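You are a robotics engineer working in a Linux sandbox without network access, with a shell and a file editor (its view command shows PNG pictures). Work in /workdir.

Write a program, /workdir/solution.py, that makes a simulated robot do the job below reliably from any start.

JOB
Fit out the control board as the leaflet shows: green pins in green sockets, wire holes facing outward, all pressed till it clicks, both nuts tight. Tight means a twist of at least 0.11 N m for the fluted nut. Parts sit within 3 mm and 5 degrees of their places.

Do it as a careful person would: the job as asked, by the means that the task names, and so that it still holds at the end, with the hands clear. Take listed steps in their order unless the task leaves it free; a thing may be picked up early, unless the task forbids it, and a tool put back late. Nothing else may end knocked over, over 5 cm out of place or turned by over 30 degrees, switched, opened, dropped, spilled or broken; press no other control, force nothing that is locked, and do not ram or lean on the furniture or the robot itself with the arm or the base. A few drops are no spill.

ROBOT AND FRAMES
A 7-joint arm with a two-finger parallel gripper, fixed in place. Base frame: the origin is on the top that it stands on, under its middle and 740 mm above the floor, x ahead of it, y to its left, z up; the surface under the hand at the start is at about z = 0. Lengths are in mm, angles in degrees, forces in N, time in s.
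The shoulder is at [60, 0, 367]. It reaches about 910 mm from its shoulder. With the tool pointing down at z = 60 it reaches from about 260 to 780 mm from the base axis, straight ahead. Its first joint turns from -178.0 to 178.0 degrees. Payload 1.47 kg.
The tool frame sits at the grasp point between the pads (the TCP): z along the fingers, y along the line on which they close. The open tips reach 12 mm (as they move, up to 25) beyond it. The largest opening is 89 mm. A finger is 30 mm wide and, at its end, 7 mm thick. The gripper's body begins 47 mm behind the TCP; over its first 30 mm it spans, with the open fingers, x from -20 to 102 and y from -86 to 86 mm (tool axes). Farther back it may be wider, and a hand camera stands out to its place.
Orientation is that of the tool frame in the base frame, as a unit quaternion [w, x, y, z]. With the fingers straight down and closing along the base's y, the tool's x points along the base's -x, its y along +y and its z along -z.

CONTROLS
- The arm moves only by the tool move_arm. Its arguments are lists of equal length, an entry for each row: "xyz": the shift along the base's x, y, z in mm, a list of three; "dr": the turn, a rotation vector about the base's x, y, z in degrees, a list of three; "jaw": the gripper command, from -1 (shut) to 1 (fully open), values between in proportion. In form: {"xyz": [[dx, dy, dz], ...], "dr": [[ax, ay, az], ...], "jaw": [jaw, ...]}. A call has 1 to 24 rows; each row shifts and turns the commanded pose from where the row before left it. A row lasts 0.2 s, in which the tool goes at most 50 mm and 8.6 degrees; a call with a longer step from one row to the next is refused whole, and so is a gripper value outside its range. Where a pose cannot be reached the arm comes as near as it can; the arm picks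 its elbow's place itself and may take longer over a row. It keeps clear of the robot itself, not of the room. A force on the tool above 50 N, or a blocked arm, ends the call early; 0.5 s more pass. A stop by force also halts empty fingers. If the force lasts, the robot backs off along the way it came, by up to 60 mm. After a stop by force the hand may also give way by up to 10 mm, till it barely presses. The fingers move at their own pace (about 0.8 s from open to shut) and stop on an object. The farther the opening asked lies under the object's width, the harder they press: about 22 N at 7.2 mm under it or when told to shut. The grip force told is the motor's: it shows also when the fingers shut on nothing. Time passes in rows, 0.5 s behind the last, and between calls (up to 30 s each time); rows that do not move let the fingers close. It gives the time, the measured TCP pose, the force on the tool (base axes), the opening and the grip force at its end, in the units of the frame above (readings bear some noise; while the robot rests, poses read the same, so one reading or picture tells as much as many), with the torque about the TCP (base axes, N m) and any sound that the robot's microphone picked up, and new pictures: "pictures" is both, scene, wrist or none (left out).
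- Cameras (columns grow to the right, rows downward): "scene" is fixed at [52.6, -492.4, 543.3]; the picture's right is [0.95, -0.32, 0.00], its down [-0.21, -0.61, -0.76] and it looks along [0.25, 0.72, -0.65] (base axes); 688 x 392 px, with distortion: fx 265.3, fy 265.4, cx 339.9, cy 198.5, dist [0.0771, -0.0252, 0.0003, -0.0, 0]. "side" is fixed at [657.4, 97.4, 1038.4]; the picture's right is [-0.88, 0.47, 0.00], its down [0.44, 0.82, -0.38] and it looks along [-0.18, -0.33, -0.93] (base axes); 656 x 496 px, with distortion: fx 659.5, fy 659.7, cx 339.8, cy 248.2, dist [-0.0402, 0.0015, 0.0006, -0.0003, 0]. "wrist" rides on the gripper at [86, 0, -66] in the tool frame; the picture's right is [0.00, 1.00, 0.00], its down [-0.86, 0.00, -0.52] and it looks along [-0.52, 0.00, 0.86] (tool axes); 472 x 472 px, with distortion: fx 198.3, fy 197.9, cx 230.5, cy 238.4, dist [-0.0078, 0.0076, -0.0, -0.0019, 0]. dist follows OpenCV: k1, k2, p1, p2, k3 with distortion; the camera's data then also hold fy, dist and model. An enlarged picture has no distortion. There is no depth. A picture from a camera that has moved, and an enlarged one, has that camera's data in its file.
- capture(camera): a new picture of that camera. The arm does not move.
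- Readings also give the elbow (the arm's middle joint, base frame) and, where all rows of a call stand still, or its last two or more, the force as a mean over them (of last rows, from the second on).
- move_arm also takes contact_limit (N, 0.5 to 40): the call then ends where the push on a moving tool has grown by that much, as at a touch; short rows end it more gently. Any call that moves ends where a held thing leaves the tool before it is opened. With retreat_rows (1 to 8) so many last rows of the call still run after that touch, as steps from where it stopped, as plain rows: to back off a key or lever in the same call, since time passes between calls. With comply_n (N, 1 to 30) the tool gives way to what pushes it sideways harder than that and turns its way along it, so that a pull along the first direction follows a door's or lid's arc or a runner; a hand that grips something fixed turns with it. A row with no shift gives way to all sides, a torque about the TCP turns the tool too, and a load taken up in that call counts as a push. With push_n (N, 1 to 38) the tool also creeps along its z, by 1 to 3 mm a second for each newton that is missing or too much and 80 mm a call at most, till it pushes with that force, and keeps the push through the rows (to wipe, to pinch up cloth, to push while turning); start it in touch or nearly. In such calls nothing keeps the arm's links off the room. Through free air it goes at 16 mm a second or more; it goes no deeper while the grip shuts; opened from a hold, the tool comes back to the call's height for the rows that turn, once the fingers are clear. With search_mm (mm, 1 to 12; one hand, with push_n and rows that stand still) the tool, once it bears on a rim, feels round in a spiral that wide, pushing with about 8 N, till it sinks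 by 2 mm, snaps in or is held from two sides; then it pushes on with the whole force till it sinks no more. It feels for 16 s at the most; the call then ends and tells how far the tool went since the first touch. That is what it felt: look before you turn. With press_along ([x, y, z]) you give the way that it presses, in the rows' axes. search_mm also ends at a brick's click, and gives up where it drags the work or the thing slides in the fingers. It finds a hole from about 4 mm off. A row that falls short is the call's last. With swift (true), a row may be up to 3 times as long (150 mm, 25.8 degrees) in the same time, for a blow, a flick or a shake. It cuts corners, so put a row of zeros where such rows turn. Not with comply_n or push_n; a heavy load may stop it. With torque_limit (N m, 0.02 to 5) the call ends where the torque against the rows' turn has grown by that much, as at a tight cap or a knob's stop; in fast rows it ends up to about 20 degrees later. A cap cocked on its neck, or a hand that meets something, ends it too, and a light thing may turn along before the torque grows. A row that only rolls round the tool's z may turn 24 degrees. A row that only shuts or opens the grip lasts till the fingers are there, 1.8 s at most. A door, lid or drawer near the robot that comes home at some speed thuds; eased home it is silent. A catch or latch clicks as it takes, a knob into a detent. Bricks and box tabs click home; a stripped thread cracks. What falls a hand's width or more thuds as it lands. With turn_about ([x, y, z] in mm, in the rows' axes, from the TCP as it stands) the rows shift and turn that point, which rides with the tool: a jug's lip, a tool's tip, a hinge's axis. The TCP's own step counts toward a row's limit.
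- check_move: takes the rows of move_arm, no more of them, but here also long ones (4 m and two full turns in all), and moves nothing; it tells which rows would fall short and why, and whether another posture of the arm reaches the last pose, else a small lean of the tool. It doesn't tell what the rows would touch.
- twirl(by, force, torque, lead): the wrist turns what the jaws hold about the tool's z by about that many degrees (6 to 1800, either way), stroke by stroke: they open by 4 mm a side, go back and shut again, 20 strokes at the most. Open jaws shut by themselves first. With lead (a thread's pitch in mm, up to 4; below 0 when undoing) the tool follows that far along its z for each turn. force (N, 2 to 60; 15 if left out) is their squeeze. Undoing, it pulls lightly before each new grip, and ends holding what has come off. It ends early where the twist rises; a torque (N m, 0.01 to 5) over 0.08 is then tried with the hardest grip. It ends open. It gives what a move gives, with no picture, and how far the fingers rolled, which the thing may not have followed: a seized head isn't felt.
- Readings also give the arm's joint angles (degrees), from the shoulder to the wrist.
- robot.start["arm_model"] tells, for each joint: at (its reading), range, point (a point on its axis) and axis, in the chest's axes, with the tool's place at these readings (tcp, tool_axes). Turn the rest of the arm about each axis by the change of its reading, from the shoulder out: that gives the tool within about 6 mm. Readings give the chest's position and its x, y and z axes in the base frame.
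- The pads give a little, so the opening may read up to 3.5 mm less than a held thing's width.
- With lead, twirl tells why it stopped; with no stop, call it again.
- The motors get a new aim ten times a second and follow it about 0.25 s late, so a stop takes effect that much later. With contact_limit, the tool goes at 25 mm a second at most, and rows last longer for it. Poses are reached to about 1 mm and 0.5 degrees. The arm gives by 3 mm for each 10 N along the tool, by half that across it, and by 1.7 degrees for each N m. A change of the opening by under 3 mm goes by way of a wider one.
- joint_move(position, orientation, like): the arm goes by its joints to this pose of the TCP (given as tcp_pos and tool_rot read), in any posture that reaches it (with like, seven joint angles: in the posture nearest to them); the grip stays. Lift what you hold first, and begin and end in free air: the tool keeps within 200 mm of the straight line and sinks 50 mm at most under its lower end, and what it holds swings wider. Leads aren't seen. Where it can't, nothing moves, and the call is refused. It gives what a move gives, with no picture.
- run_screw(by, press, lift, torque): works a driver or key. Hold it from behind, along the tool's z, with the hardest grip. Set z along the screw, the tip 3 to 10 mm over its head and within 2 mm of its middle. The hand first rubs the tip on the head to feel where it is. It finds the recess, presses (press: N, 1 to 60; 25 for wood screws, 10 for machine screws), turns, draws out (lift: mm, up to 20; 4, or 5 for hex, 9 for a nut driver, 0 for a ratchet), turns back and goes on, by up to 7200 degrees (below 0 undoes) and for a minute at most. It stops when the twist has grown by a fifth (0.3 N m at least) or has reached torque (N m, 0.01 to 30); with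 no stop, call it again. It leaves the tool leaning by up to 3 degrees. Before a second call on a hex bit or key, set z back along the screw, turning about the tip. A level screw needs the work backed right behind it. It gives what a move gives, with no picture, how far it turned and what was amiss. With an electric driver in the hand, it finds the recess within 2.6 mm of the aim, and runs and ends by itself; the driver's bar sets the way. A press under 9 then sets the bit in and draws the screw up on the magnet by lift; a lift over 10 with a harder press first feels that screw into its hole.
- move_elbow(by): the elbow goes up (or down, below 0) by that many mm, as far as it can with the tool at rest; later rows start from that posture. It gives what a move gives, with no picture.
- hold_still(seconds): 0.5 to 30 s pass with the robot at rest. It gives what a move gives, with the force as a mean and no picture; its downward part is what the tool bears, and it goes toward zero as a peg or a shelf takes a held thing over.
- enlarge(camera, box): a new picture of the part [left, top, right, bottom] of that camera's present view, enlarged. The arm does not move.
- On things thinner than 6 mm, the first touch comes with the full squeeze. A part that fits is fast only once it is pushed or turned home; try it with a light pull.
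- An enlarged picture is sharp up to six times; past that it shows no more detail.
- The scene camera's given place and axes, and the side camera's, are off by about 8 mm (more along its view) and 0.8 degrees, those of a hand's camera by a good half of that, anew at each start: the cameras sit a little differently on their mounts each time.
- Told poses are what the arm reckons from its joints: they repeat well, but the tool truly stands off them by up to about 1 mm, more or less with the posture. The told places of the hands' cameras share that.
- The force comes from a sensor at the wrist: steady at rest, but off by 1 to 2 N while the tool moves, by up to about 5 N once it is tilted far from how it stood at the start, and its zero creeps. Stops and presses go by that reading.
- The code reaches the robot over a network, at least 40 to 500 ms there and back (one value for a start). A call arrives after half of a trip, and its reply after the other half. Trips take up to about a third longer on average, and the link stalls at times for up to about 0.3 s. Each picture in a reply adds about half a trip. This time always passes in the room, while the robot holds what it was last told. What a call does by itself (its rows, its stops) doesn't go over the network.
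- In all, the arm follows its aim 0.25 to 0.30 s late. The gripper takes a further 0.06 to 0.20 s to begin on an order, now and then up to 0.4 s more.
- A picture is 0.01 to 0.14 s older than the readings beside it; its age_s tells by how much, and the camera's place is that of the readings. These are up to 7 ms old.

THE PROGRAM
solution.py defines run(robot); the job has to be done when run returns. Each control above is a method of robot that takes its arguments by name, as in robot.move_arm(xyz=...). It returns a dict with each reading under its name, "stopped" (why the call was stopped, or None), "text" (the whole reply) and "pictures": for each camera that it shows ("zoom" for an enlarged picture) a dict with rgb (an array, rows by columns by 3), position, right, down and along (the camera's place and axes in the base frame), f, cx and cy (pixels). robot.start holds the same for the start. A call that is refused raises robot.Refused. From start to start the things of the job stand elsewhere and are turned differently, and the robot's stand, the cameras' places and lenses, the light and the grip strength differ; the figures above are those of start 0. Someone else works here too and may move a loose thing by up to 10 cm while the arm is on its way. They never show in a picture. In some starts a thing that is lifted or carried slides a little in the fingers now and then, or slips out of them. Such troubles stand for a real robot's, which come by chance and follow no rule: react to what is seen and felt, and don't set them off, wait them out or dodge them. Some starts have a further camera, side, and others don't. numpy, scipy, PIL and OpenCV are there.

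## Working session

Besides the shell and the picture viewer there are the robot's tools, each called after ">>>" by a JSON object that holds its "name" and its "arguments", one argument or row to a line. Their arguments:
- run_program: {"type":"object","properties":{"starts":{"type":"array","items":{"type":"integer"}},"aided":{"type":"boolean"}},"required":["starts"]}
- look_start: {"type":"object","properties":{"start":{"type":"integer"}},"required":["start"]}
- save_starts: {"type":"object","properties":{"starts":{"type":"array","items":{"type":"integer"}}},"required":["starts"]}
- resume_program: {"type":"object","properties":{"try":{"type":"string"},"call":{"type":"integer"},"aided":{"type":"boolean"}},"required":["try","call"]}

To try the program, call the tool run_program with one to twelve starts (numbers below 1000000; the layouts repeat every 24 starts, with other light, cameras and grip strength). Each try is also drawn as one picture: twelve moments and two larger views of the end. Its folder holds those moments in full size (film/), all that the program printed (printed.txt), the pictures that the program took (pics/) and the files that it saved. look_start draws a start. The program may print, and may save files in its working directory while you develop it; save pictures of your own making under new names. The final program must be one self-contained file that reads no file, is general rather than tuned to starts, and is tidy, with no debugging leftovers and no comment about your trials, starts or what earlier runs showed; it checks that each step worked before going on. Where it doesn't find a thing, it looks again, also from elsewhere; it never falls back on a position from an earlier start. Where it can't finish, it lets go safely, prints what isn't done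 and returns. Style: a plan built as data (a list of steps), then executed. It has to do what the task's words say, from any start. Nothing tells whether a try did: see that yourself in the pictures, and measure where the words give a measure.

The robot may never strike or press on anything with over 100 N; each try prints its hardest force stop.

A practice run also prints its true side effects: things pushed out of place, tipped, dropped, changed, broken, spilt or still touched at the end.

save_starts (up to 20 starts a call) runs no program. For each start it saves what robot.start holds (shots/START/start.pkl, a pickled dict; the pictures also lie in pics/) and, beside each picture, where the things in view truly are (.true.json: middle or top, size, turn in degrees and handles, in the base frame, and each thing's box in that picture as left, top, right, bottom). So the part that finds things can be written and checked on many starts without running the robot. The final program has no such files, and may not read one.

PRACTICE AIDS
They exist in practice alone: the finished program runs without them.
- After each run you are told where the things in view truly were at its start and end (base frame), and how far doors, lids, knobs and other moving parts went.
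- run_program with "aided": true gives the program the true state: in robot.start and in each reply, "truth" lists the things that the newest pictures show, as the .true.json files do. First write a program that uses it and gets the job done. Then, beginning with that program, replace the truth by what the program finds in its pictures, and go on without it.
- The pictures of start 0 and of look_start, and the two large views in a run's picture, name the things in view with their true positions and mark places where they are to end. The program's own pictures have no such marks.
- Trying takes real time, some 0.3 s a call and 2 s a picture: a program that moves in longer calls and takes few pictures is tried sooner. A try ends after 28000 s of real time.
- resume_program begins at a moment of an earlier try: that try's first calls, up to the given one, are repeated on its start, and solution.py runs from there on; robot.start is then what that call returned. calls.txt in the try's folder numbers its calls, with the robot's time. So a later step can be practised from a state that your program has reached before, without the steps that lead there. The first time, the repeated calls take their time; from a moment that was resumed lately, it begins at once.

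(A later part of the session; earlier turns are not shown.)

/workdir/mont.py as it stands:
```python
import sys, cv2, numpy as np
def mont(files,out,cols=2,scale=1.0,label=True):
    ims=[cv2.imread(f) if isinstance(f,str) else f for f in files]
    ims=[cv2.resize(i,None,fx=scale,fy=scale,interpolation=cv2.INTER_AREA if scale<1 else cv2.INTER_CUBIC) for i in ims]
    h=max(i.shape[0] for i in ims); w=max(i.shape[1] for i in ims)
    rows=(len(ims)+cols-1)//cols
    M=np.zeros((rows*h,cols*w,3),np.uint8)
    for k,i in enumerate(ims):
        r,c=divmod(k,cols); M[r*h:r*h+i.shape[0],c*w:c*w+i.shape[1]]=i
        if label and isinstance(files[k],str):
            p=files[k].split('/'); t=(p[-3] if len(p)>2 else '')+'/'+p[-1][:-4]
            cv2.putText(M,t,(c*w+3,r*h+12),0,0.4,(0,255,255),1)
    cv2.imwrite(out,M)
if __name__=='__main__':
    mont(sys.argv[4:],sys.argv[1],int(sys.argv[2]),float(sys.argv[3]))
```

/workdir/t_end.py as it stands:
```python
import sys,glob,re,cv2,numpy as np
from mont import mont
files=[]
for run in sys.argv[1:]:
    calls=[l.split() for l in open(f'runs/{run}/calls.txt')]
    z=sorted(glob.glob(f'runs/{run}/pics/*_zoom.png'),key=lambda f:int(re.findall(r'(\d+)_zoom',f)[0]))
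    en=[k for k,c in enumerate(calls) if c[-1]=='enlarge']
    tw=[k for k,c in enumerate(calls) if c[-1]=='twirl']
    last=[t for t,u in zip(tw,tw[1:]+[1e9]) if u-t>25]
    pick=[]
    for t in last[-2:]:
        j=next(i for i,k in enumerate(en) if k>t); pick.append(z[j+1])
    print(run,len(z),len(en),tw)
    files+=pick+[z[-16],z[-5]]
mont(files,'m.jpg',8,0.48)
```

>>> {"name": "run_program", "arguments": {
  "starts": [120,121,122,123,124,125,126,127,128,129,130,131]
}}

```text
start 120: the program ran to its end; ended at 1696 s after 971 calls; force stops 0; side effects: none; picture: runs/040_start120/film.png
truly, at the start (base frame, mm): control board middle [455.0, -267.0, 31.0], turned 176.0 degrees; tall spacer middle [569.0, -123.0, 16.0], turned 70.0 degrees; tall spacer middle [766.0, -412.0, 16.0], turned -148.0 degrees; fan bracket middle [285.0, -295.0, 7.0], turned -92.0 degrees; axis driver middle [648.0, -263.0, 11.0], turned 144.0 degrees; axis driver middle [646.0, -83.0, 11.0], turned 150.0 degrees; axis driver middle [710.0, -171.0, 11.0], turned 11.0 degrees; extruder driver middle [649.0, -199.0, 11.0], turned -46.0 degrees; extruder driver middle [329.0, -57.0, 11.0], turned -19.0 degrees; radio module middle [593.0, -348.0, 7.0], turned 104.0 degrees; terminal block middle [112.0, -177.0, 12.0], turned -62.0 degrees; terminal block middle [482.0, -72.0, 12.0], turned 101.0 degrees; terminal block middle [292.0, -45.0, 12.0], turned -133.0 degrees; flat fuse middle [217.0, -253.0, 3.0], turned -57.0 degrees; flat fuse middle [410.0, -84.0, 3.0], turned -171.0 degrees; fluted nut middle [126.0, -321.0, 6.0], turned -53.0 degrees
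truly, at the end (base frame, mm): control board middle [454.0, -267.0, 31.0], turned 176.0 degrees; tall spacer middle [534.0, -262.0, 32.0], turned 92.0 degrees; tall spacer middle [375.0, -251.0, 32.0], turned -147.0 degrees; fan bracket middle [454.0, -257.0, 54.0], turned -4.0 degrees; axis driver middle [481.0, -259.0, 29.0], turned 176.0 degrees; axis driver middle [508.0, -260.0, 29.0], turned 177.0 degrees; axis driver middle [454.0, -257.0, 29.0], turned 176.0 degrees; extruder driver middle [427.0, -255.0, 29.0], turned 176.0 degrees; extruder driver middle [400.0, -253.0, 29.0], turned 177.0 degrees; radio module middle [388.0, -202.0, 25.0], turned 176.0 degrees; terminal block middle [502.0, -209.0, 28.0], turned 177.0 degrees; terminal block middle [531.0, -211.0, 28.0], turned 176.0 degrees; terminal block middle [472.0, -207.0, 28.0], turned 177.0 degrees; flat fuse middle [442.0, -205.0, 28.0], turned -4.0 degrees; flat fuse middle [418.0, -204.0, 28.0], turned -4.0 degrees; fluted nut middle [534.0, -262.0, 61.0], turned -66.0 degrees
fuse in 15A: the blue fuse is not where it was expected
The board is fitted out.

start 121: the program ran to its end; ended at 1671 s after 947 calls; force stops 0; side effects: none; picture: runs/040_start121/film.png
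truly, at the start (base frame, mm): control board middle [497.0, -333.0, 31.0], turned 177.0 degrees; tall spacer middle [660.0, -336.0, 16.0], turned 76.0 degrees; tall spacer middle [612.0, -101.0, 16.0], turned -170.0 degrees; fan bracket middle [337.0, -342.0, 7.0], turned -93.0 degrees; axis driver middle [647.0, -267.0, 11.0], turned 148.0 degrees; axis driver middle [741.0, -359.0, 11.0], turned -122.0 degrees; axis driver middle [637.0, -186.0, 11.0], turned 101.0 degrees; extruder driver middle [699.0, -156.0, 11.0], turned 7.0 degrees; extruder driver middle [658.0, -47.0, 11.0], turned -164.0 degrees; radio module middle [724.0, -287.0, 7.0], turned -161.0 degrees; terminal block middle [207.0, -251.0, 12.0], turned -122.0 degrees; terminal block middle [393.0, -160.0, 12.0], turned 118.0 degrees; terminal block middle [588.0, -147.0, 12.0], turned 119.0 degrees; flat fuse middle [363.0, -21.0, 3.0], turned -20.0 degrees; flat fuse middle [544.0, -172.0, 3.0], turned -106.0 degrees; fluted nut middle [156.0, -205.0, 6.0], turned 75.0 degrees
truly, at the end (base frame, mm): control board middle [497.0, -333.0, 31.0], turned 177.0 degrees; tall spacer middle [417.0, -319.0, 32.0], turned 112.0 degrees; tall spacer middle [577.0, -327.0, 32.0], turned -165.0 degrees; fan bracket middle [497.0, -323.0, 54.0], turned -3.0 degrees; axis driver middle [524.0, -324.0, 29.0], turned 177.0 degrees; axis driver middle [497.0, -323.0, 29.0], turned 177.0 degrees; axis driver middle [551.0, -325.0, 29.0], turned 177.0 degrees; extruder driver middle [443.0, -320.0, 29.0], turned 178.0 degrees; extruder driver middle [470.0, -322.0, 29.0], turned 178.0 degrees; radio module middle [430.0, -269.0, 25.0], turned 177.0 degrees; terminal block middle [544.0, -274.0, 28.0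], turned 177.0 degrees; terminal block middle [573.0, -275.0, 28.0], turned 177.0 degrees; terminal block middle [514.0, -272.0, 28.0], turned 177.0 degrees; flat fuse middle [484.0, -272.0, 28.0], turned -3.0 degrees; flat fuse middle [460.0, -270.0, 28.0], turned -3.0 degrees; fluted nut middle [417.0, -319.0, 61.0], turned 32.0 degrees
fan bracket: the fan bracket is not where it was expected
The board is fitted out.

start 122: the program ran to its end; ended at 2028 s after 1174 calls; force stops 0; side effects: none; picture: runs/040_start122/film.png
truly, at the start (base frame, mm): control board middle [278.0, 411.0, 31.0], turned -83.0 degrees; tall spacer middle [341.0, 698.0, 16.0], turned -126.0 degrees; tall spacer middle [343.0, 631.0, 16.0], turned 167.0 degrees; fan bracket middle [345.0, 235.0, 7.0], turned -2.0 degrees; axis driver middle [320.0, 753.0, 11.0], turned -112.0 degrees; axis driver middle [76.0, 521.0, 11.0], turned -86.0 degrees; axis driver middle [403.0, 553.0, 11.0], turned -44.0 degrees; extruder driver middle [315.0, 586.0, 11.0], turned 72.0 degrees; extruder driver middle [138.0, 585.0, 11.0], turned 111.0 degrees; radio module middle [190.0, 747.0, 7.0], turned 136.0 degrees; terminal block middle [292.0, 102.0, 12.0], turned -44.0 degrees; terminal block middle [64.0, 220.0, 12.0], turned -89.0 degrees; terminal block middle [272.0, 183.0, 12.0], turned 70.0 degrees; flat fuse middle [140.0, 503.0, 3.0], turned -97.0 degrees; flat fuse middle [102.0, 282.0, 3.0], turned 163.0 degrees; fluted nut middle [377.0, 67.0, 6.0], turned -72.0 degrees
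truly, at the end (base frame, mm): control board middle [277.0, 409.0, 31.0], turned -83.0 degrees; tall spacer middle [278.0, 328.0, 32.0], turned -143.0 degrees; tall spacer middle [257.0, 488.0, 32.0], turned -159.0 degrees; fan bracket middle [268.0, 408.0, 54.0], turned 98.0 degrees; axis driver middle [267.0, 408.0, 29.0], turned -83.0 degrees; axis driver middle [260.0, 462.0, 29.0], turned -83.0 degrees; axis driver middle [264.0, 435.0, 29.0], turned -83.0 degrees; extruder driver middle [274.0, 354.0, 29.0], turned -83.0 degrees; extruder driver middle [271.0, 381.0, 29.0], turned -84.0 degrees; radio module middle [226.0, 332.0, 25.0], turned -82.0 degrees; terminal block middle [207.0, 475.0, 28.0], turned -82.0 degrees; terminal block middle [211.0, 445.0, 28.0], turned -83.0 degrees; terminal block middle [215.0, 415.0, 28.0], turned -83.0 degrees; flat fuse middle [219.0, 386.0, 28.0], turned -83.0 degrees; flat fuse middle [222.0, 362.0, 28.0], turned 97.0 degrees; fluted nut middle [278.0, 329.0, 61.0], turned -87.0 degrees
driver in E0: the extruder driver is not where it was expected
terminal block in IN: the place is out of reach
terminal block in IN: the arm did not get there: the held thing left the tool; the commanded pose is now the measured one
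fuse in 15A: the arm did not get there: the held thing left the tool; the commanded pose is now the measured one
The board is fitted out.

start 123: the program ran to its end; ended at 1646 s after 935 calls; force stops 0; side effects: none; picture: runs/040_start123/film.png
truly, at the start (base frame, mm): control board middle [450.0, -263.0, 31.0], turned 180.0 degrees; tall spacer middle [745.0, -56.0, 16.0], turned -43.0 degrees; tall spacer middle [662.0, -25.0, 16.0], turned 107.0 degrees; fan bracket middle [285.0, -295.0, 7.0], turned -92.0 degrees; axis driver middle [389.0, -68.0, 11.0], turned -94.0 degrees; axis driver middle [577.0, -180.0, 11.0], turned -178.0 degrees; axis driver middle [577.0, -63.0, 11.0], turned 75.0 degrees; extruder driver middle [651.0, -303.0, 11.0], turned 71.0 degrees; extruder driver middle [496.0, -76.0, 11.0], turned 54.0 degrees; radio module middle [547.0, 41.0, 7.0], turned 166.0 degrees; terminal block middle [330.0, -310.0, 12.0], turned -88.0 degrees; terminal block middle [216.0, -327.0, 12.0], turned -118.0 degrees; terminal block middle [334.0, -49.0, 12.0], turned -90.0 degrees; flat fuse middle [289.0, -141.0, 5.0], turned -88.0 degrees; flat fuse middle [138.0, -333.0, 3.0], turned 139.0 degrees; fluted nut middle [266.0, -104.0, 6.0], turned 131.0 degrees
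truly, at the end (base frame, mm): control board middle [450.0, -262.0, 31.0], turned -180.0 degrees; tall spacer middle [370.0, -252.0, 32.0], turned -33.0 degrees; tall spacer middle [530.0, -252.0, 32.0], turned 113.0 degrees; fan bracket middle [449.0, -252.0, 54.0], turned 0.0 degrees; axis driver middle [450.0, -252.0, 29.0], turned -180.0 degrees; axis driver middle [477.0, -252.0, 29.0], turned -180.0 degrees; axis driver middle [504.0, -252.0, 29.0], turned -180.0 degrees; extruder driver middle [396.0, -252.0, 29.0], turned 180.0 degrees; extruder driver middle [423.0, -252.0, 29.0], turned -180.0 degrees; radio module middle [379.0, -202.0, 25.0], turned -180.0 degrees; terminal block middle [523.0, -201.0, 28.0], turned 180.0 degrees; terminal block middle [493.0, -201.0, 28.0], turned -180.0 degrees; terminal block middle [463.0, -201.0, 28.0], turned -180.0 degrees; flat fuse middle [433.0, -201.0, 28.0], turned 0.0 degrees; flat fuse middle [409.0, -202.0, 28.0], turned 0.0 degrees; fluted nut middle [370.0, -252.0, 61.0], turned 74.0 degrees
The board is fitted out.

start 124: the program ran to its end; ended at 1573 s after 952 calls; force stops 0; side effects: none; picture: runs/040_start124/film.png
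truly, at the start (base frame, mm): control board middle [450.0, -263.0, 31.0], turned -180.0 degrees; tall spacer middle [522.0, -92.0, 16.0], turned 18.0 degrees; tall spacer middle [661.0, -312.0, 16.0], turned -108.0 degrees; fan bracket middle [303.0, -291.0, 7.0], turned -89.0 degrees; axis driver middle [542.0, -138.0, 11.0], turned 53.0 degrees; axis driver middle [619.0, -255.0, 11.0], turned 81.0 degrees; axis driver middle [461.0, -384.0, 11.0], turned 25.0 degrees; extruder driver middle [689.0, -181.0, 11.0], turned -78.0 degrees; extruder driver middle [624.0, -364.0, 11.0], turned -35.0 degrees; radio module middle [760.0, -198.0, 7.0], turned 105.0 degrees; terminal block middle [415.0, -112.0, 12.0], turned 104.0 degrees; terminal block middle [569.0, -101.0, 12.0], turned -28.0 degrees; terminal block middle [248.0, -103.0, 12.0], turned -6.0 degrees; flat fuse middle [478.0, -91.0, 3.0], turned -108.0 degrees; flat fuse middle [347.0, -112.0, 3.0], turned 67.0 degrees; fluted nut middle [217.0, -260.0, 6.0], turned -113.0 degrees
truly, at the end (base frame, mm): control board middle [450.0, -263.0, 31.0], turned -180.0 degrees; tall spacer middle [529.0, -252.0, 32.0], turned 15.0 degrees; tall spacer middle [369.0, -253.0, 32.0], turned -73.0 degrees; fan bracket middle [450.0, -253.0, 54.0], turned 0.0 degrees; axis driver middle [503.0, -253.0, 29.0], turned 180.0 degrees; axis driver middle [449.0, -253.0, 29.0], turned 180.0 degrees; axis driver middle [476.0, -253.0, 29.0], turned 180.0 degrees; extruder driver middle [422.0, -253.0, 29.0], turned 180.0 degrees; extruder driver middle [395.0, -253.0, 29.0], turned -179.0 degrees; radio module middle [379.0, -202.0, 25.0], turned -180.0 degrees; terminal block middle [493.0, -202.0, 28.0], turned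 -180.0 degrees; terminal block middle [523.0, -202.0, 28.0], turned -180.0 degrees; terminal block middle [463.0, -202.0, 28.0], turned 180.0 degrees; flat fuse middle [433.0, -202.0, 28.0], turned 0.0 degrees; flat fuse middle [409.0, -202.0, 28.0], turned 1.0 degrees; fluted nut middle [529.0, -253.0, 61.0], turned -133.0 degrees
The board is fitted out.

start 125: the program ran to its end; ended at 1712 s after 957 calls; force stops 0; side effects: none; picture: runs/040_start125/film.png
truly, at the start (base frame, mm): control board middle [461.0, -259.0, 31.0], turned 179.0 degrees; tall spacer middle [671.0, -25.0, 16.0], turned -158.0 degrees; tall spacer middle [639.0, -364.0, 16.0], turned 37.0 degrees; fan bracket middle [285.0, -295.0, 7.0], turned -92.0 degrees; axis driver middle [646.0, -317.0, 11.0], turned 75.0 degrees; axis driver middle [552.0, -53.0, 11.0], turned 141.0 degrees; axis driver middle [675.0, -198.0, 11.0], turned 42.0 degrees; extruder driver middle [742.0, -64.0, 11.0], turned 129.0 degrees; extruder driver middle [599.0, -330.0, 11.0], turned 135.0 degrees; radio module middle [499.0, -120.0, 7.0], turned -88.0 degrees; terminal block middle [376.0, -97.0, 12.0], turned -110.0 degrees; terminal block middle [566.0, -143.0, 12.0], turned 131.0 degrees; terminal block middle [425.0, -121.0, 12.0], turned 20.0 degrees; flat fuse middle [239.0, -57.0, 3.0], turned 100.0 degrees; flat fuse middle [332.0, -213.0, 3.0], turned 26.0 degrees; fluted nut middle [448.0, -40.0, 6.0], turned 87.0 degrees
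truly, at the end (base frame, mm): control board middle [460.0, -258.0, 31.0], turned 179.0 degrees; tall spacer middle [540.0, -249.0, 32.0], turned -152.0 degrees; tall spacer middle [381.0, -247.0, 32.0], turned 76.0 degrees; fan bracket middle [461.0, -248.0, 54.0], turned -1.0 degrees; axis driver middle [460.0, -248.0, 29.0], turned 180.0 degrees; axis driver middle [514.0, -249.0, 29.0], turned 179.0 degrees; axis driver middle [487.0, -248.0, 29.0], turned 179.0 degrees; extruder driver middle [406.0, -248.0, 29.0], turned 179.0 degrees; extruder driver middle [433.0, -248.0, 29.0], turned 179.0 degrees; radio module middle [391.0, -197.0, 25.0], turned 180.0 degrees; terminal block middle [505.0, -198.0, 28.0], turned 179.0 degrees; terminal block middle [535.0, -198.0, 28.0], turned 179.0 degrees; terminal block middle [475.0, -197.0, 28.0], turned 180.0 degrees; flat fuse middle [445.0, -197.0, 28.0], turned 0.0 degrees; flat fuse middle [421.0, -197.0, 28.0], turned -1.0 degrees; fluted nut middle [540.0, -249.0, 61.0], turned 48.0 degrees
terminal block in BED: the green terminal block is not where it was expected
The board is fitted out.

start 126: the program ran to its end; ended at 2215 s after 1103 calls; force stops 0; side effects: none; picture: runs/040_start126/film.png
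truly, at the start (base frame, mm): control board middle [494.0, -307.0, 31.0], turned 178.0 degrees; tall spacer middle [715.0, -316.0, 16.0], turned 85.0 degrees; tall spacer middle [841.0, -284.0, 16.0], turned -43.0 degrees; fan bracket middle [344.0, -349.0, 7.0], turned -87.0 degrees; axis driver middle [644.0, -187.0, 11.0], turned 174.0 degrees; axis driver middle [766.0, -186.0, 11.0], turned 138.0 degrees; axis driver middle [813.0, -225.0, 11.0], turned 41.0 degrees; extruder driver middle [465.0, -177.0, 11.0], turned -6.0 degrees; extruder driver middle [415.0, -431.0, 11.0], turned -18.0 degrees; radio module middle [592.0, -172.0, 7.0], turned -44.0 degrees; terminal block middle [448.0, -109.0, 12.0], turned -145.0 degrees; terminal block middle [198.0, -263.0, 12.0], turned 97.0 degrees; terminal block middle [283.0, -247.0, 12.0], turned -172.0 degrees; flat fuse middle [215.0, -355.0, 3.0], turned -150.0 degrees; flat fuse middle [435.0, -62.0, 3.0], turned 100.0 degrees; fluted nut middle [294.0, -62.0, 6.0], turned -141.0 degrees
truly, at the end (base frame, mm): control board middle [494.0, -306.0, 31.0], turned 178.0 degrees; tall spacer middle [574.0, -299.0, 32.0], turned 111.0 degrees; tall spacer middle [414.0, -293.0, 32.0], turned -48.0 degrees; fan bracket middle [495.0, -296.0, 54.0], turned -2.0 degrees; axis driver middle [548.0, -298.0, 29.0], turned 177.0 degrees; axis driver middle [522.0, -297.0, 29.0], turned 177.0 degrees; axis driver middle [495.0, -296.0, 29.0], turned 178.0 degrees; extruder driver middle [441.0, -293.0, 29.0], turned 178.0 degrees; extruder driver middle [468.0, -295.0, 29.0], turned 177.0 degrees; radio module middle [427.0, -242.0, 25.0], turned 178.0 degrees; terminal block middle [571.0, -248.0, 28.0], turned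 177.0 degrees; terminal block middle [541.0, -247.0, 28.0], turned 177.0 degrees; terminal block middle [511.0, -245.0, 28.0], turned 178.0 degrees; flat fuse middle [481.0, -244.0, 28.0], turned 178.0 degrees; flat fuse middle [457.0, -243.0, 28.0], turned -3.0 degrees; fluted nut middle [415.0, -292.0, 61.0], turned -169.0 degrees
driver in Y: the axis driver is not where it was expected
fuse in 15A: the arm did not get there: stopped in row 1: the held thing left the tool; the commanded pose is now the measured one
fuse in 10A: the red fuse did not come up with the hand
The board is fitted out.

start 127: the program ran to its end; ended at 2092 s after 1195 calls; force stops 0; side effects: none; picture: runs/040_start127/film.png
truly, at the start (base frame, mm): control board middle [436.0, -273.0, 31.0], turned -180.0 degrees; tall spacer middle [579.0, -349.0, 16.0], turned -8.0 degrees; tall spacer middle [425.0, -55.0, 16.0], turned -5.0 degrees; fan bracket middle [285.0, -295.0, 7.0], turned -92.0 degrees; axis driver middle [785.0, -280.0, 11.0], turned 22.0 degrees; axis driver middle [749.0, -443.0, 11.0], turned 107.0 degrees; axis driver middle [651.0, -20.0, 11.0], turned 139.0 degrees; extruder driver middle [576.0, -295.0, 11.0], turned 52.0 degrees; extruder driver middle [649.0, -155.0, 11.0], turned 70.0 degrees; radio module middle [677.0, -93.0, 7.0], turned 150.0 degrees; terminal block middle [375.0, -128.0, 12.0], turned 26.0 degrees; terminal block middle [195.0, -308.0, 12.0], turned 177.0 degrees; terminal block middle [111.0, -277.0, 12.0], turned -161.0 degrees; flat fuse middle [579.0, -135.0, 3.0], turned 106.0 degrees; flat fuse middle [292.0, -87.0, 3.0], turned -45.0 degrees; fluted nut middle [375.0, -64.0, 6.0], turned -121.0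 degrees
truly, at the end (base frame, mm): control board middle [435.0, -272.0, 31.0], turned -179.0 degrees; tall spacer middle [516.0, -260.0, 32.0], turned 19.0 degrees; tall spacer middle [356.0, -263.0, 32.0], turned -2.0 degrees; fan bracket middle [435.0, -262.0, 54.0], turned 1.0 degrees; axis driver middle [462.0, -261.0, 29.0], turned -179.0 degrees; axis driver middle [435.0, -262.0, 29.0], turned -179.0 degrees; axis driver middle [489.0, -261.0, 29.0], turned -179.0 degrees; extruder driver middle [408.0, -262.0, 29.0], turned -179.0 degrees; extruder driver middle [381.0, -263.0, 29.0], turned -179.0 degrees; radio module middle [364.0, -212.0, 26.0], turned -179.0 degrees; terminal block middle [508.0, -210.0, 28.0], turned -179.0 degrees; terminal block middle [478.0, -210.0, 28.0], turned -179.0 degrees; terminal block middle [448.0, -211.0, 28.0], turned -179.0 degrees; flat fuse middle [418.0, -212.0, 28.0], turned 1.0 degrees; flat fuse middle [394.0, -212.0, 28.0], turned 1.0 degrees; fluted nut middle [515.0, -261.0, 61.0], turned -169.0 degrees
driver in E1: the arm did not get there: the held thing left the tool; the commanded pose is now the measured one
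terminal block in HOT: the arm did not get there: the held thing left the tool; the commanded pose is now the measured one
terminal block in HOT: the hand was stopped: stopped in row 4: the force on the tool changed by as much as was asked; the commanded pose now lies on the row's line, as far along as the tool got
terminal block in HOT: the hand was stopped: stopped in row 5: the force on the tool changed by as much as was asked; the commanded pose now lies on the row's line, as far along as the tool got
terminal block in HOT: the hand was stopped: stopped in row 5: the force on the tool changed by as much as was asked; the commanded pose now lies on the row's line, as far along as the tool got
terminal block in HOT: the hand was stopped: stopped in row 4: the force on the tool changed by as much as was asked; the commanded pose now lies on the row's line, as far along as the tool got
terminal block in HOT: the hand was stopped: stopped in row 5: the force on the tool changed by as much as was asked; the commanded pose now lies on the row's line, as far along as the tool got
terminal block in HOT: the hand was stopped: stopped in row 5: the force on the tool changed by as much as was asked; the commanded pose now lies on the row's line, as far along as the tool got
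fuse in 10A: the red fuse did not come up with the hand
fan bracket: the fan bracket is not where it was expected
The board is fitted out.

start 128: the program ran to its end; ended at 1653 s after 953 calls; force stops 0; side effects: none; picture: runs/040_start128/film.png
truly, at the start (base frame, mm): control board middle [513.0, -300.0, 31.0], turned 174.0 degrees; tall spacer middle [744.0, -369.0, 16.0], turned -163.0 degrees; tall spacer middle [830.0, -212.0, 16.0], turned 87.0 degrees; fan bracket middle [353.0, -327.0, 7.0], turned -92.0 degrees; axis driver middle [697.0, -230.0, 11.0], turned -52.0 degrees; axis driver middle [522.0, -72.0, 11.0], turned 119.0 degrees; axis driver middle [672.0, -363.0, 11.0], turned -159.0 degrees; extruder driver middle [480.0, -147.0, 11.0], turned -173.0 degrees; extruder driver middle [592.0, -141.0, 11.0], turned -85.0 degrees; radio module middle [688.0, -189.0, 7.0], turned -93.0 degrees; terminal block middle [417.0, -431.0, 12.0], turned 132.0 degrees; terminal block middle [216.0, -269.0, 12.0], turned -128.0 degrees; terminal block middle [169.0, -279.0, 12.0], turned -125.0 degrees; flat fuse middle [468.0, -80.0, 3.0], turned -1.0 degrees; flat fuse middle [345.0, -150.0, 3.0], turned 22.0 degrees; fluted nut middle [207.0, -326.0, 6.0], turned -38.0 degrees
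truly, at the end (base frame, mm): control board middle [513.0, -299.0, 31.0], turned 174.0 degrees; tall spacer middle [593.0, -298.0, 32.0], turned -141.0 degrees; tall spacer middle [435.0, -281.0, 32.0], turned 60.0 degrees; fan bracket middle [514.0, -290.0, 54.0], turned -6.0 degrees; axis driver middle [541.0, -292.0, 29.0], turned 174.0 degrees; axis driver middle [568.0, -295.0, 29.0], turned 175.0 degrees; axis driver middle [514.0, -290.0, 29.0], turned 174.0 degrees; extruder driver middle [460.0, -284.0, 29.0], turned 174.0 degrees; extruder driver middle [487.0, -287.0, 29.0], turned 174.0 degrees; radio module middle [450.0, -232.0, 26.0], turned 174.0 degrees; terminal block middle [593.0, -246.0, 28.0], turned 174.0 degrees; terminal block middle [563.0, -243.0, 28.0], turned 174.0 degrees; terminal block middle [533.0, -240.0, 28.0], turned 174.0 degrees; flat fuse middle [503.0, -238.0, 28.0], turned -6.0 degrees; flat fuse middle [479.0, -235.0, 28.0], turned -5.0 degrees; fluted nut middle [594.0, -298.0, 61.0], turned -54.0 degrees
fan: the place is out of reach
The board is fitted out.

start 129: the program ran to its end; ended at 2104 s after 1238 calls; force stops 0; side effects: none; picture: runs/040_start129/film.png
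truly, at the start (base frame, mm): control board middle [530.0, -293.0, 31.0], turned -175.0 degrees; tall spacer middle [779.0, -229.0, 16.0], turned -27.0 degrees; tall spacer middle [838.0, -204.0, 16.0], turned 121.0 degrees; fan bracket middle [380.0, -291.0, 7.0], turned -90.0 degrees; axis driver middle [453.0, -119.0, 11.0], turned -113.0 degrees; axis driver middle [684.0, -220.0, 11.0], turned -137.0 degrees; axis driver middle [596.0, 0.0, 11.0], turned -92.0 degrees; extruder driver middle [655.0, -78.0, 11.0], turned 147.0 degrees; extruder driver middle [680.0, -322.0, 11.0], turned -49.0 degrees; radio module middle [652.0, -157.0, 7.0], turned 125.0 degrees; terminal block middle [283.0, -263.0, 12.0], turned 93.0 degrees; terminal block middle [560.0, -38.0, 12.0], turned -161.0 degrees; terminal block middle [263.0, -209.0, 12.0], turned 93.0 degrees; flat fuse middle [437.0, -34.0, 3.0], turned 63.0 degrees; flat fuse middle [511.0, -77.0, 3.0], turned -147.0 degrees; fluted nut middle [443.0, -161.0, 6.0], turned -36.0 degrees
truly, at the end (base frame, mm): control board middle [529.0, -293.0, 31.0], turned -175.0 degrees; tall spacer middle [608.0, -275.0, 32.0], turned -52.0 degrees; tall spacer middle [449.0, -291.0, 32.0], turned 102.0 degrees; fan bracket middle [529.0, -283.0, 54.0], turned 5.0 degrees; axis driver middle [555.0, -280.0, 29.0], turned -174.0 degrees; axis driver middle [528.0, -283.0, 29.0], turned -174.0 degrees; axis driver middle [582.0, -278.0, 29.0], turned -174.0 degrees; extruder driver middle [501.0, -285.0, 29.0], turned -175.0 degrees; extruder driver middle [475.0, -288.0, 29.0], turned -175.0 degrees; radio module middle [454.0, -239.0, 25.0], turned -175.0 degrees; terminal block middle [567.0, -228.0, 28.0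], turned -175.0 degrees; terminal block middle [597.0, -225.0, 28.0], turned -174.0 degrees; terminal block middle [538.0, -231.0, 28.0], turned -175.0 degrees; flat fuse middle [508.0, -234.0, 28.0], turned 5.0 degrees; flat fuse middle [484.0, -236.0, 28.0], turned 4.0 degrees; fluted nut middle [608.0, -275.0, 61.0], turned -57.0 degrees
driver in X: the arm did not get there: the held thing left the tool; the commanded pose is now the measured one
terminal block in HOT: the orange terminal block is not where it was expected
terminal block in HOT: the place is out of reach
terminal block in HOT: the hand was stopped: stopped in row 15: the held thing left the tool; the commanded pose is now the measured one
terminal block in HOT: the orange terminal block did not come up with the hand
terminal block in HOT: the arm did not get there: the held thing left the tool; the commanded pose is now the measured one
terminal block in HOT: the part did not click home
The board is fitted out.

start 130: the program ran to its end; ended at 1848 s after 1104 calls; force stops 0; side effects: none; picture: runs/040_start130/film.png
truly, at the start (base frame, mm): control board middle [426.0, -285.0, 31.0], turned 173.0 degrees; tall spacer middle [372.0, -111.0, 16.0], turned -4.0 degrees; tall spacer middle [629.0, -353.0, 16.0], turned 21.0 degrees; fan bracket middle [251.0, -296.0, 7.0], turned -87.0 degrees; axis driver middle [738.0, -279.0, 11.0], turned 24.0 degrees; axis driver middle [405.0, -33.0, 11.0], turned 56.0 degrees; axis driver middle [585.0, -317.0, 11.0], turned -107.0 degrees; extruder driver middle [720.0, -212.0, 11.0], turned -123.0 degrees; extruder driver middle [237.0, -86.0, 11.0], turned -154.0 degrees; radio module middle [583.0, -131.0, 7.0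], turned 1.0 degrees; terminal block middle [332.0, -150.0, 12.0], turned 147.0 degrees; terminal block middle [570.0, -226.0, 12.0], turned 104.0 degrees; terminal block middle [340.0, -112.0, 12.0], turned 11.0 degrees; flat fuse middle [166.0, -258.0, 3.0], turned 60.0 degrees; flat fuse middle [187.0, -59.0, 3.0], turned 138.0 degrees; fluted nut middle [538.0, -108.0, 6.0], turned -145.0 degrees
truly, at the end (base frame, mm): control board middle [425.0, -285.0, 31.0], turned 173.0 degrees; tall spacer middle [347.0, -265.0, 32.0], turned -2.0 degrees; tall spacer middle [506.0, -285.0, 32.0], turned 39.0 degrees; fan bracket middle [427.0, -275.0, 54.0], turned -7.0 degrees; axis driver middle [426.0, -275.0, 29.0], turned 172.0 degrees; axis driver middle [480.0, -282.0, 29.0], turned 173.0 degrees; axis driver middle [453.0, -278.0, 29.0], turned 173.0 degrees; extruder driver middle [399.0, -271.0, 29.0], turned 173.0 degrees; extruder driver middle [373.0, -268.0, 29.0], turned 173.0 degrees; radio module middle [363.0, -216.0, 25.0], turned 173.0 degrees; terminal block middle [476.0, -230.0, 28.0], turned 173.0 degrees; terminal block middle [506.0, -234.0, 28.0], turned 172.0 degrees; terminal block middle [447.0, -226.0, 28.0], turned 173.0 degrees; flat fuse middle [417.0, -223.0, 28.0], turned -7.0 degrees; flat fuse middle [393.0, -219.0, 28.0], turned -7.0 degrees; fluted nut middle [506.0, -285.0, 61.0], turned 152.0 degrees
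driver in X: the axis driver is not where it was expected
terminal block in IN: the arm did not get there: the held thing left the tool; the commanded pose is now the measured one
terminal block in HOT: the arm did not get there: stopped in row 1: the held thing left the tool; the commanded pose is now the measured one
The board is fitted out.

start 131: the program ran to its end; ended at 1820 s after 1083 calls; force stops 0; side effects: none; picture: runs/040_start131/film.png
truly, at the start (base frame, mm): control board middle [524.0, -280.0, 31.0], turned -96.0 degrees; tall spacer middle [399.0, -336.0, 16.0], turned 45.0 degrees; tall spacer middle [804.0, -250.0, 16.0], turned 15.0 degrees; fan bracket middle [342.0, -282.0, 7.0], turned -90.0 degrees; axis driver middle [612.0, -140.0, 11.0], turned 5.0 degrees; axis driver middle [861.0, -177.0, 11.0], turned 73.0 degrees; axis driver middle [504.0, -41.0, 11.0], turned -29.0 degrees; extruder driver middle [653.0, -357.0, 11.0], turned -13.0 degrees; extruder driver middle [493.0, -121.0, 11.0], turned 109.0 degrees; radio module middle [685.0, -67.0, 7.0], turned -102.0 degrees; terminal block middle [423.0, -121.0, 12.0], turned -161.0 degrees; terminal block middle [283.0, -2.0, 12.0], turned 1.0 degrees; terminal block middle [393.0, -211.0, 12.0], turned 142.0 degrees; flat fuse middle [363.0, -93.0, 3.0], turned 109.0 degrees; flat fuse middle [169.0, -220.0, 3.0], turned -40.0 degrees; fluted nut middle [277.0, -211.0, 6.0], turned -101.0 degrees
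truly, at the end (base frame, mm): control board middle [523.0, -280.0, 31.0], turned -96.0 degrees; tall spacer middle [520.0, -199.0, 32.0], turned 72.0 degrees; tall spacer middle [505.0, -358.0, 32.0], turned 9.0 degrees; fan bracket middle [512.0, -278.0, 54.0], turned -96.0 degrees; axis driver middle [515.0, -252.0, 29.0], turned -95.0 degrees; axis driver middle [513.0, -279.0, 29.0], turned -96.0 degrees; axis driver middle [518.0, -225.0, 29.0], turned -96.0 degrees; extruder driver middle [507.0, -332.0, 29.0], turned -95.0 degrees; extruder driver middle [510.0, -306.0, 29.0], turned -95.0 degrees; radio module middle [455.0, -343.0, 25.0], turned -96.0 degrees; terminal block middle [469.0, -200.0, 28.0], turned -96.0 degrees; terminal block middle [466.0, -230.0, 28.0], turned -96.0 degrees; terminal block middle [463.0, -260.0, 28.0], turned -95.0 degrees; flat fuse middle [461.0, -290.0, 28.0], turned -96.0 degrees; flat fuse middle [458.0, -314.0, 28.0], turned -95.0 degrees; fluted nut middle [505.0, -358.0, 61.0], turned -132.0 degrees
terminal block in HOT: the arm did not get there: the held thing left the tool; the commanded pose is now the measured one
fuse in 10A: the red fuse did not come up with the hand
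The board is fitted out.
```

```bash
cd /workdir && python3 t_end.py 040_start12{0,1,2,3,4,5} && cp m.jpg tmp/end_a.jpg; python3 t_end.py 040_start12{6,7,8,9} 040_start13{0,1} && cp m.jpg tmp/end_b.jpg; cmp solution.py runs/040_start131/solution.py && cmp solution.py runs/039_start132/solution.py && echo same; grep -n "open(\|pickle\|truth\|imwrite\|import os\|import time" solution.py; grep -n "#" solution.py | grep -v -- "-----"; grep -n "print(" solution.py; echo; cat runs/039_*/printed.txt runs/040_*/printed.txt | sed 's/^[^:]*: //' | cut -c1-70 | sort | uniq -c | sort -rn; echo; grep -l "left the tool\|did not come up\|slipped" runs/039_*/printed.txt runs/040_*/printed.txt | wc -l; grep -l "force on the tool changed" runs/039_*/printed.txt runs/040_*/printed.txt
```

```text
040_start120 323 323 [804, 814, 855, 868]
040_start121 314 314 [789, 801, 869, 881]
040_start122 346 346 [1027, 1037, 1078, 1091]
040_start123 309 309 [776, 787, 855, 868]
040_start124 317 317 [811, 823, 865, 879]
040_start125 320 320 [823, 833, 872, 886]
040_start126 353 353 [936, 948, 1017, 1029]
040_start127 362 362 [1007, 1018, 1115, 1126]
040_start128 311 311 [769, 779, 820, 830]
040_start129 399 399 [1104, 1116, 1154, 1164]
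040_start130 354 354 [946, 958, 1021, 1034]
040_start131 357 357 [909, 921, 963, 975]
same
76:# Each colour as it shows beside a bench top of BENCH, and how far its lightness, depth and hue vary.
174:# Each part has its origin in the middle of its underside and the board's axes when fitted:
175:# x from the IN socket toward the radio, y toward the power supply.
915:# Two opposite faces: the turn of their normal from the part's y, their distance and their extent,
916:# the slope of the normal, and the steps in which the hand's pitch about it is tried.
918:# The deepest useful pose of the tool in the part's frame, the face's square millimetres in the tool's
919:# x and z, and the room that the part itself leaves the hand.
1187:# Carrying a part from where it is to a goal, or with no goal to a spare spot: the tool's pose in the part's frame,
1188:# the width that is pinched, and the opening on the way in.
2268:                print(f"{step.name}: {trouble}")
2280:                print(f"withdrawing: {trouble}")
2332:        print(f"Stopped: {trouble}.")
2335:    print("Not done: " + ", ".join(undone) if undone else "The board is fitted out.")

     24 The board is fitted out.
     13 the arm did not get there: the held thing left the tool; the commanded
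      4 the hand was stopped: stopped in row 5: the force on the tool changed 
      4 the axis driver is not where it was expected
      3 the red fuse did not come up with the hand
      3 the place is out of reach
      2 the orange terminal block is not where it was expected
      2 the hand was stopped: stopped in row 4: the force on the tool changed 
      2 the fan bracket is not where it was expected
      2 the extruder driver is not where it was expected
      2 the arm did not get there: stopped in row 1: the held thing left the t
      1 the spacer did not come up with the hand
      1 the part does not sit home
      1 the part did not click home
      1 the orange terminal block did not come up with the hand
      1 the hand was stopped: stopped in row 6: the force on the tool changed 
      1 the hand was stopped: stopped in row 17: the held thing left the tool;
      1 the hand was stopped: stopped in row 15: the held thing left the tool;
      1 the hand was stopped: stopped in row 14: the held thing left the tool;
      1 the hand was stopped: stopped in row 12: the held thing left the tool;
      1 the green terminal block is not where it was expected
      1 the blue fuse is not where it was expected
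      1 the blue fuse could not be gripped where it lay

12
runs/039_start143/printed.txt
runs/040_start127/printed.txt
```

View /workdir/tmp/end_a.jpg

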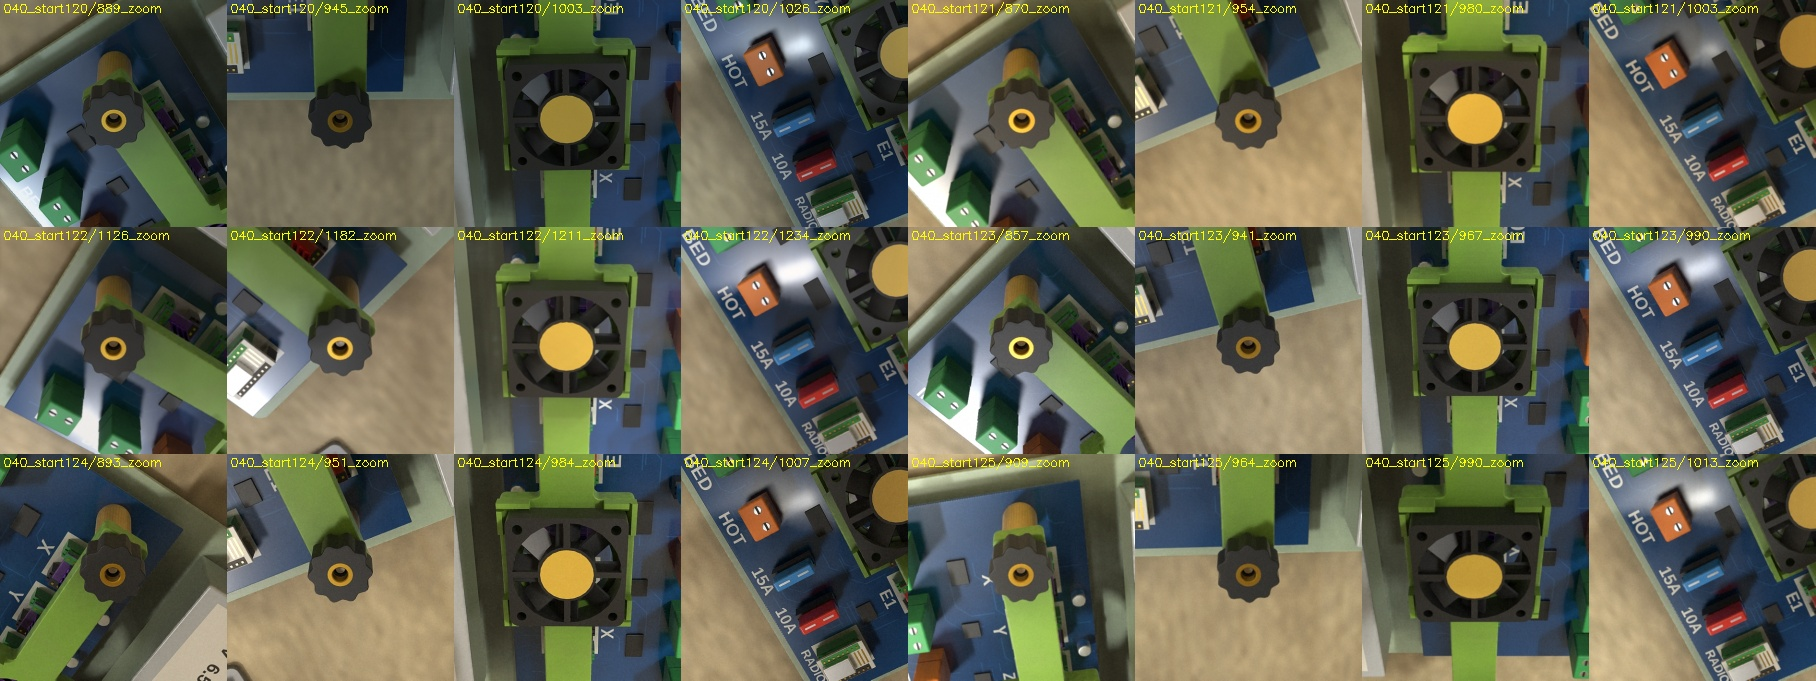

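View /workdir/tmp/end_b.jpg

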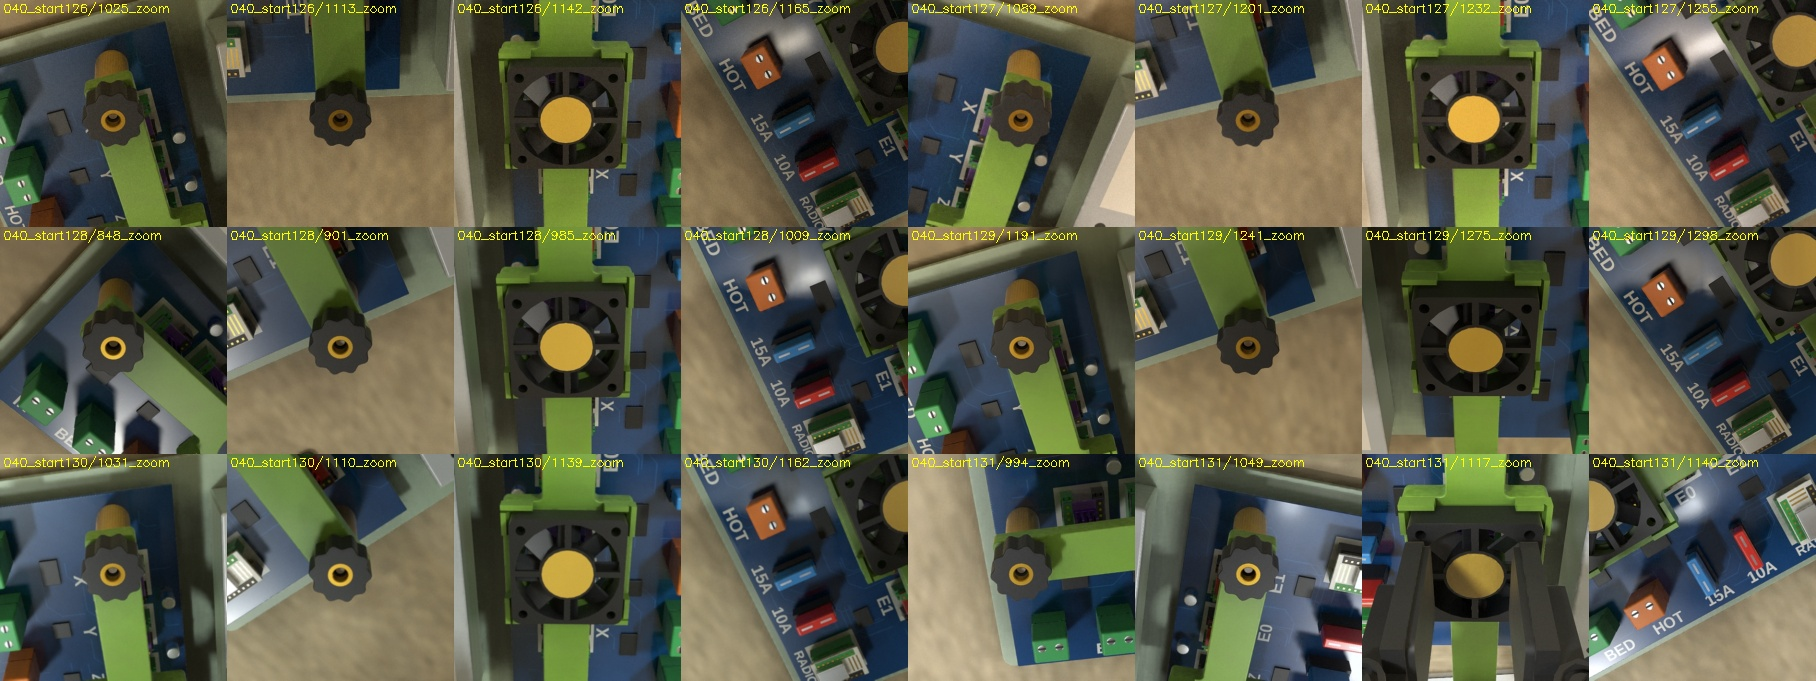

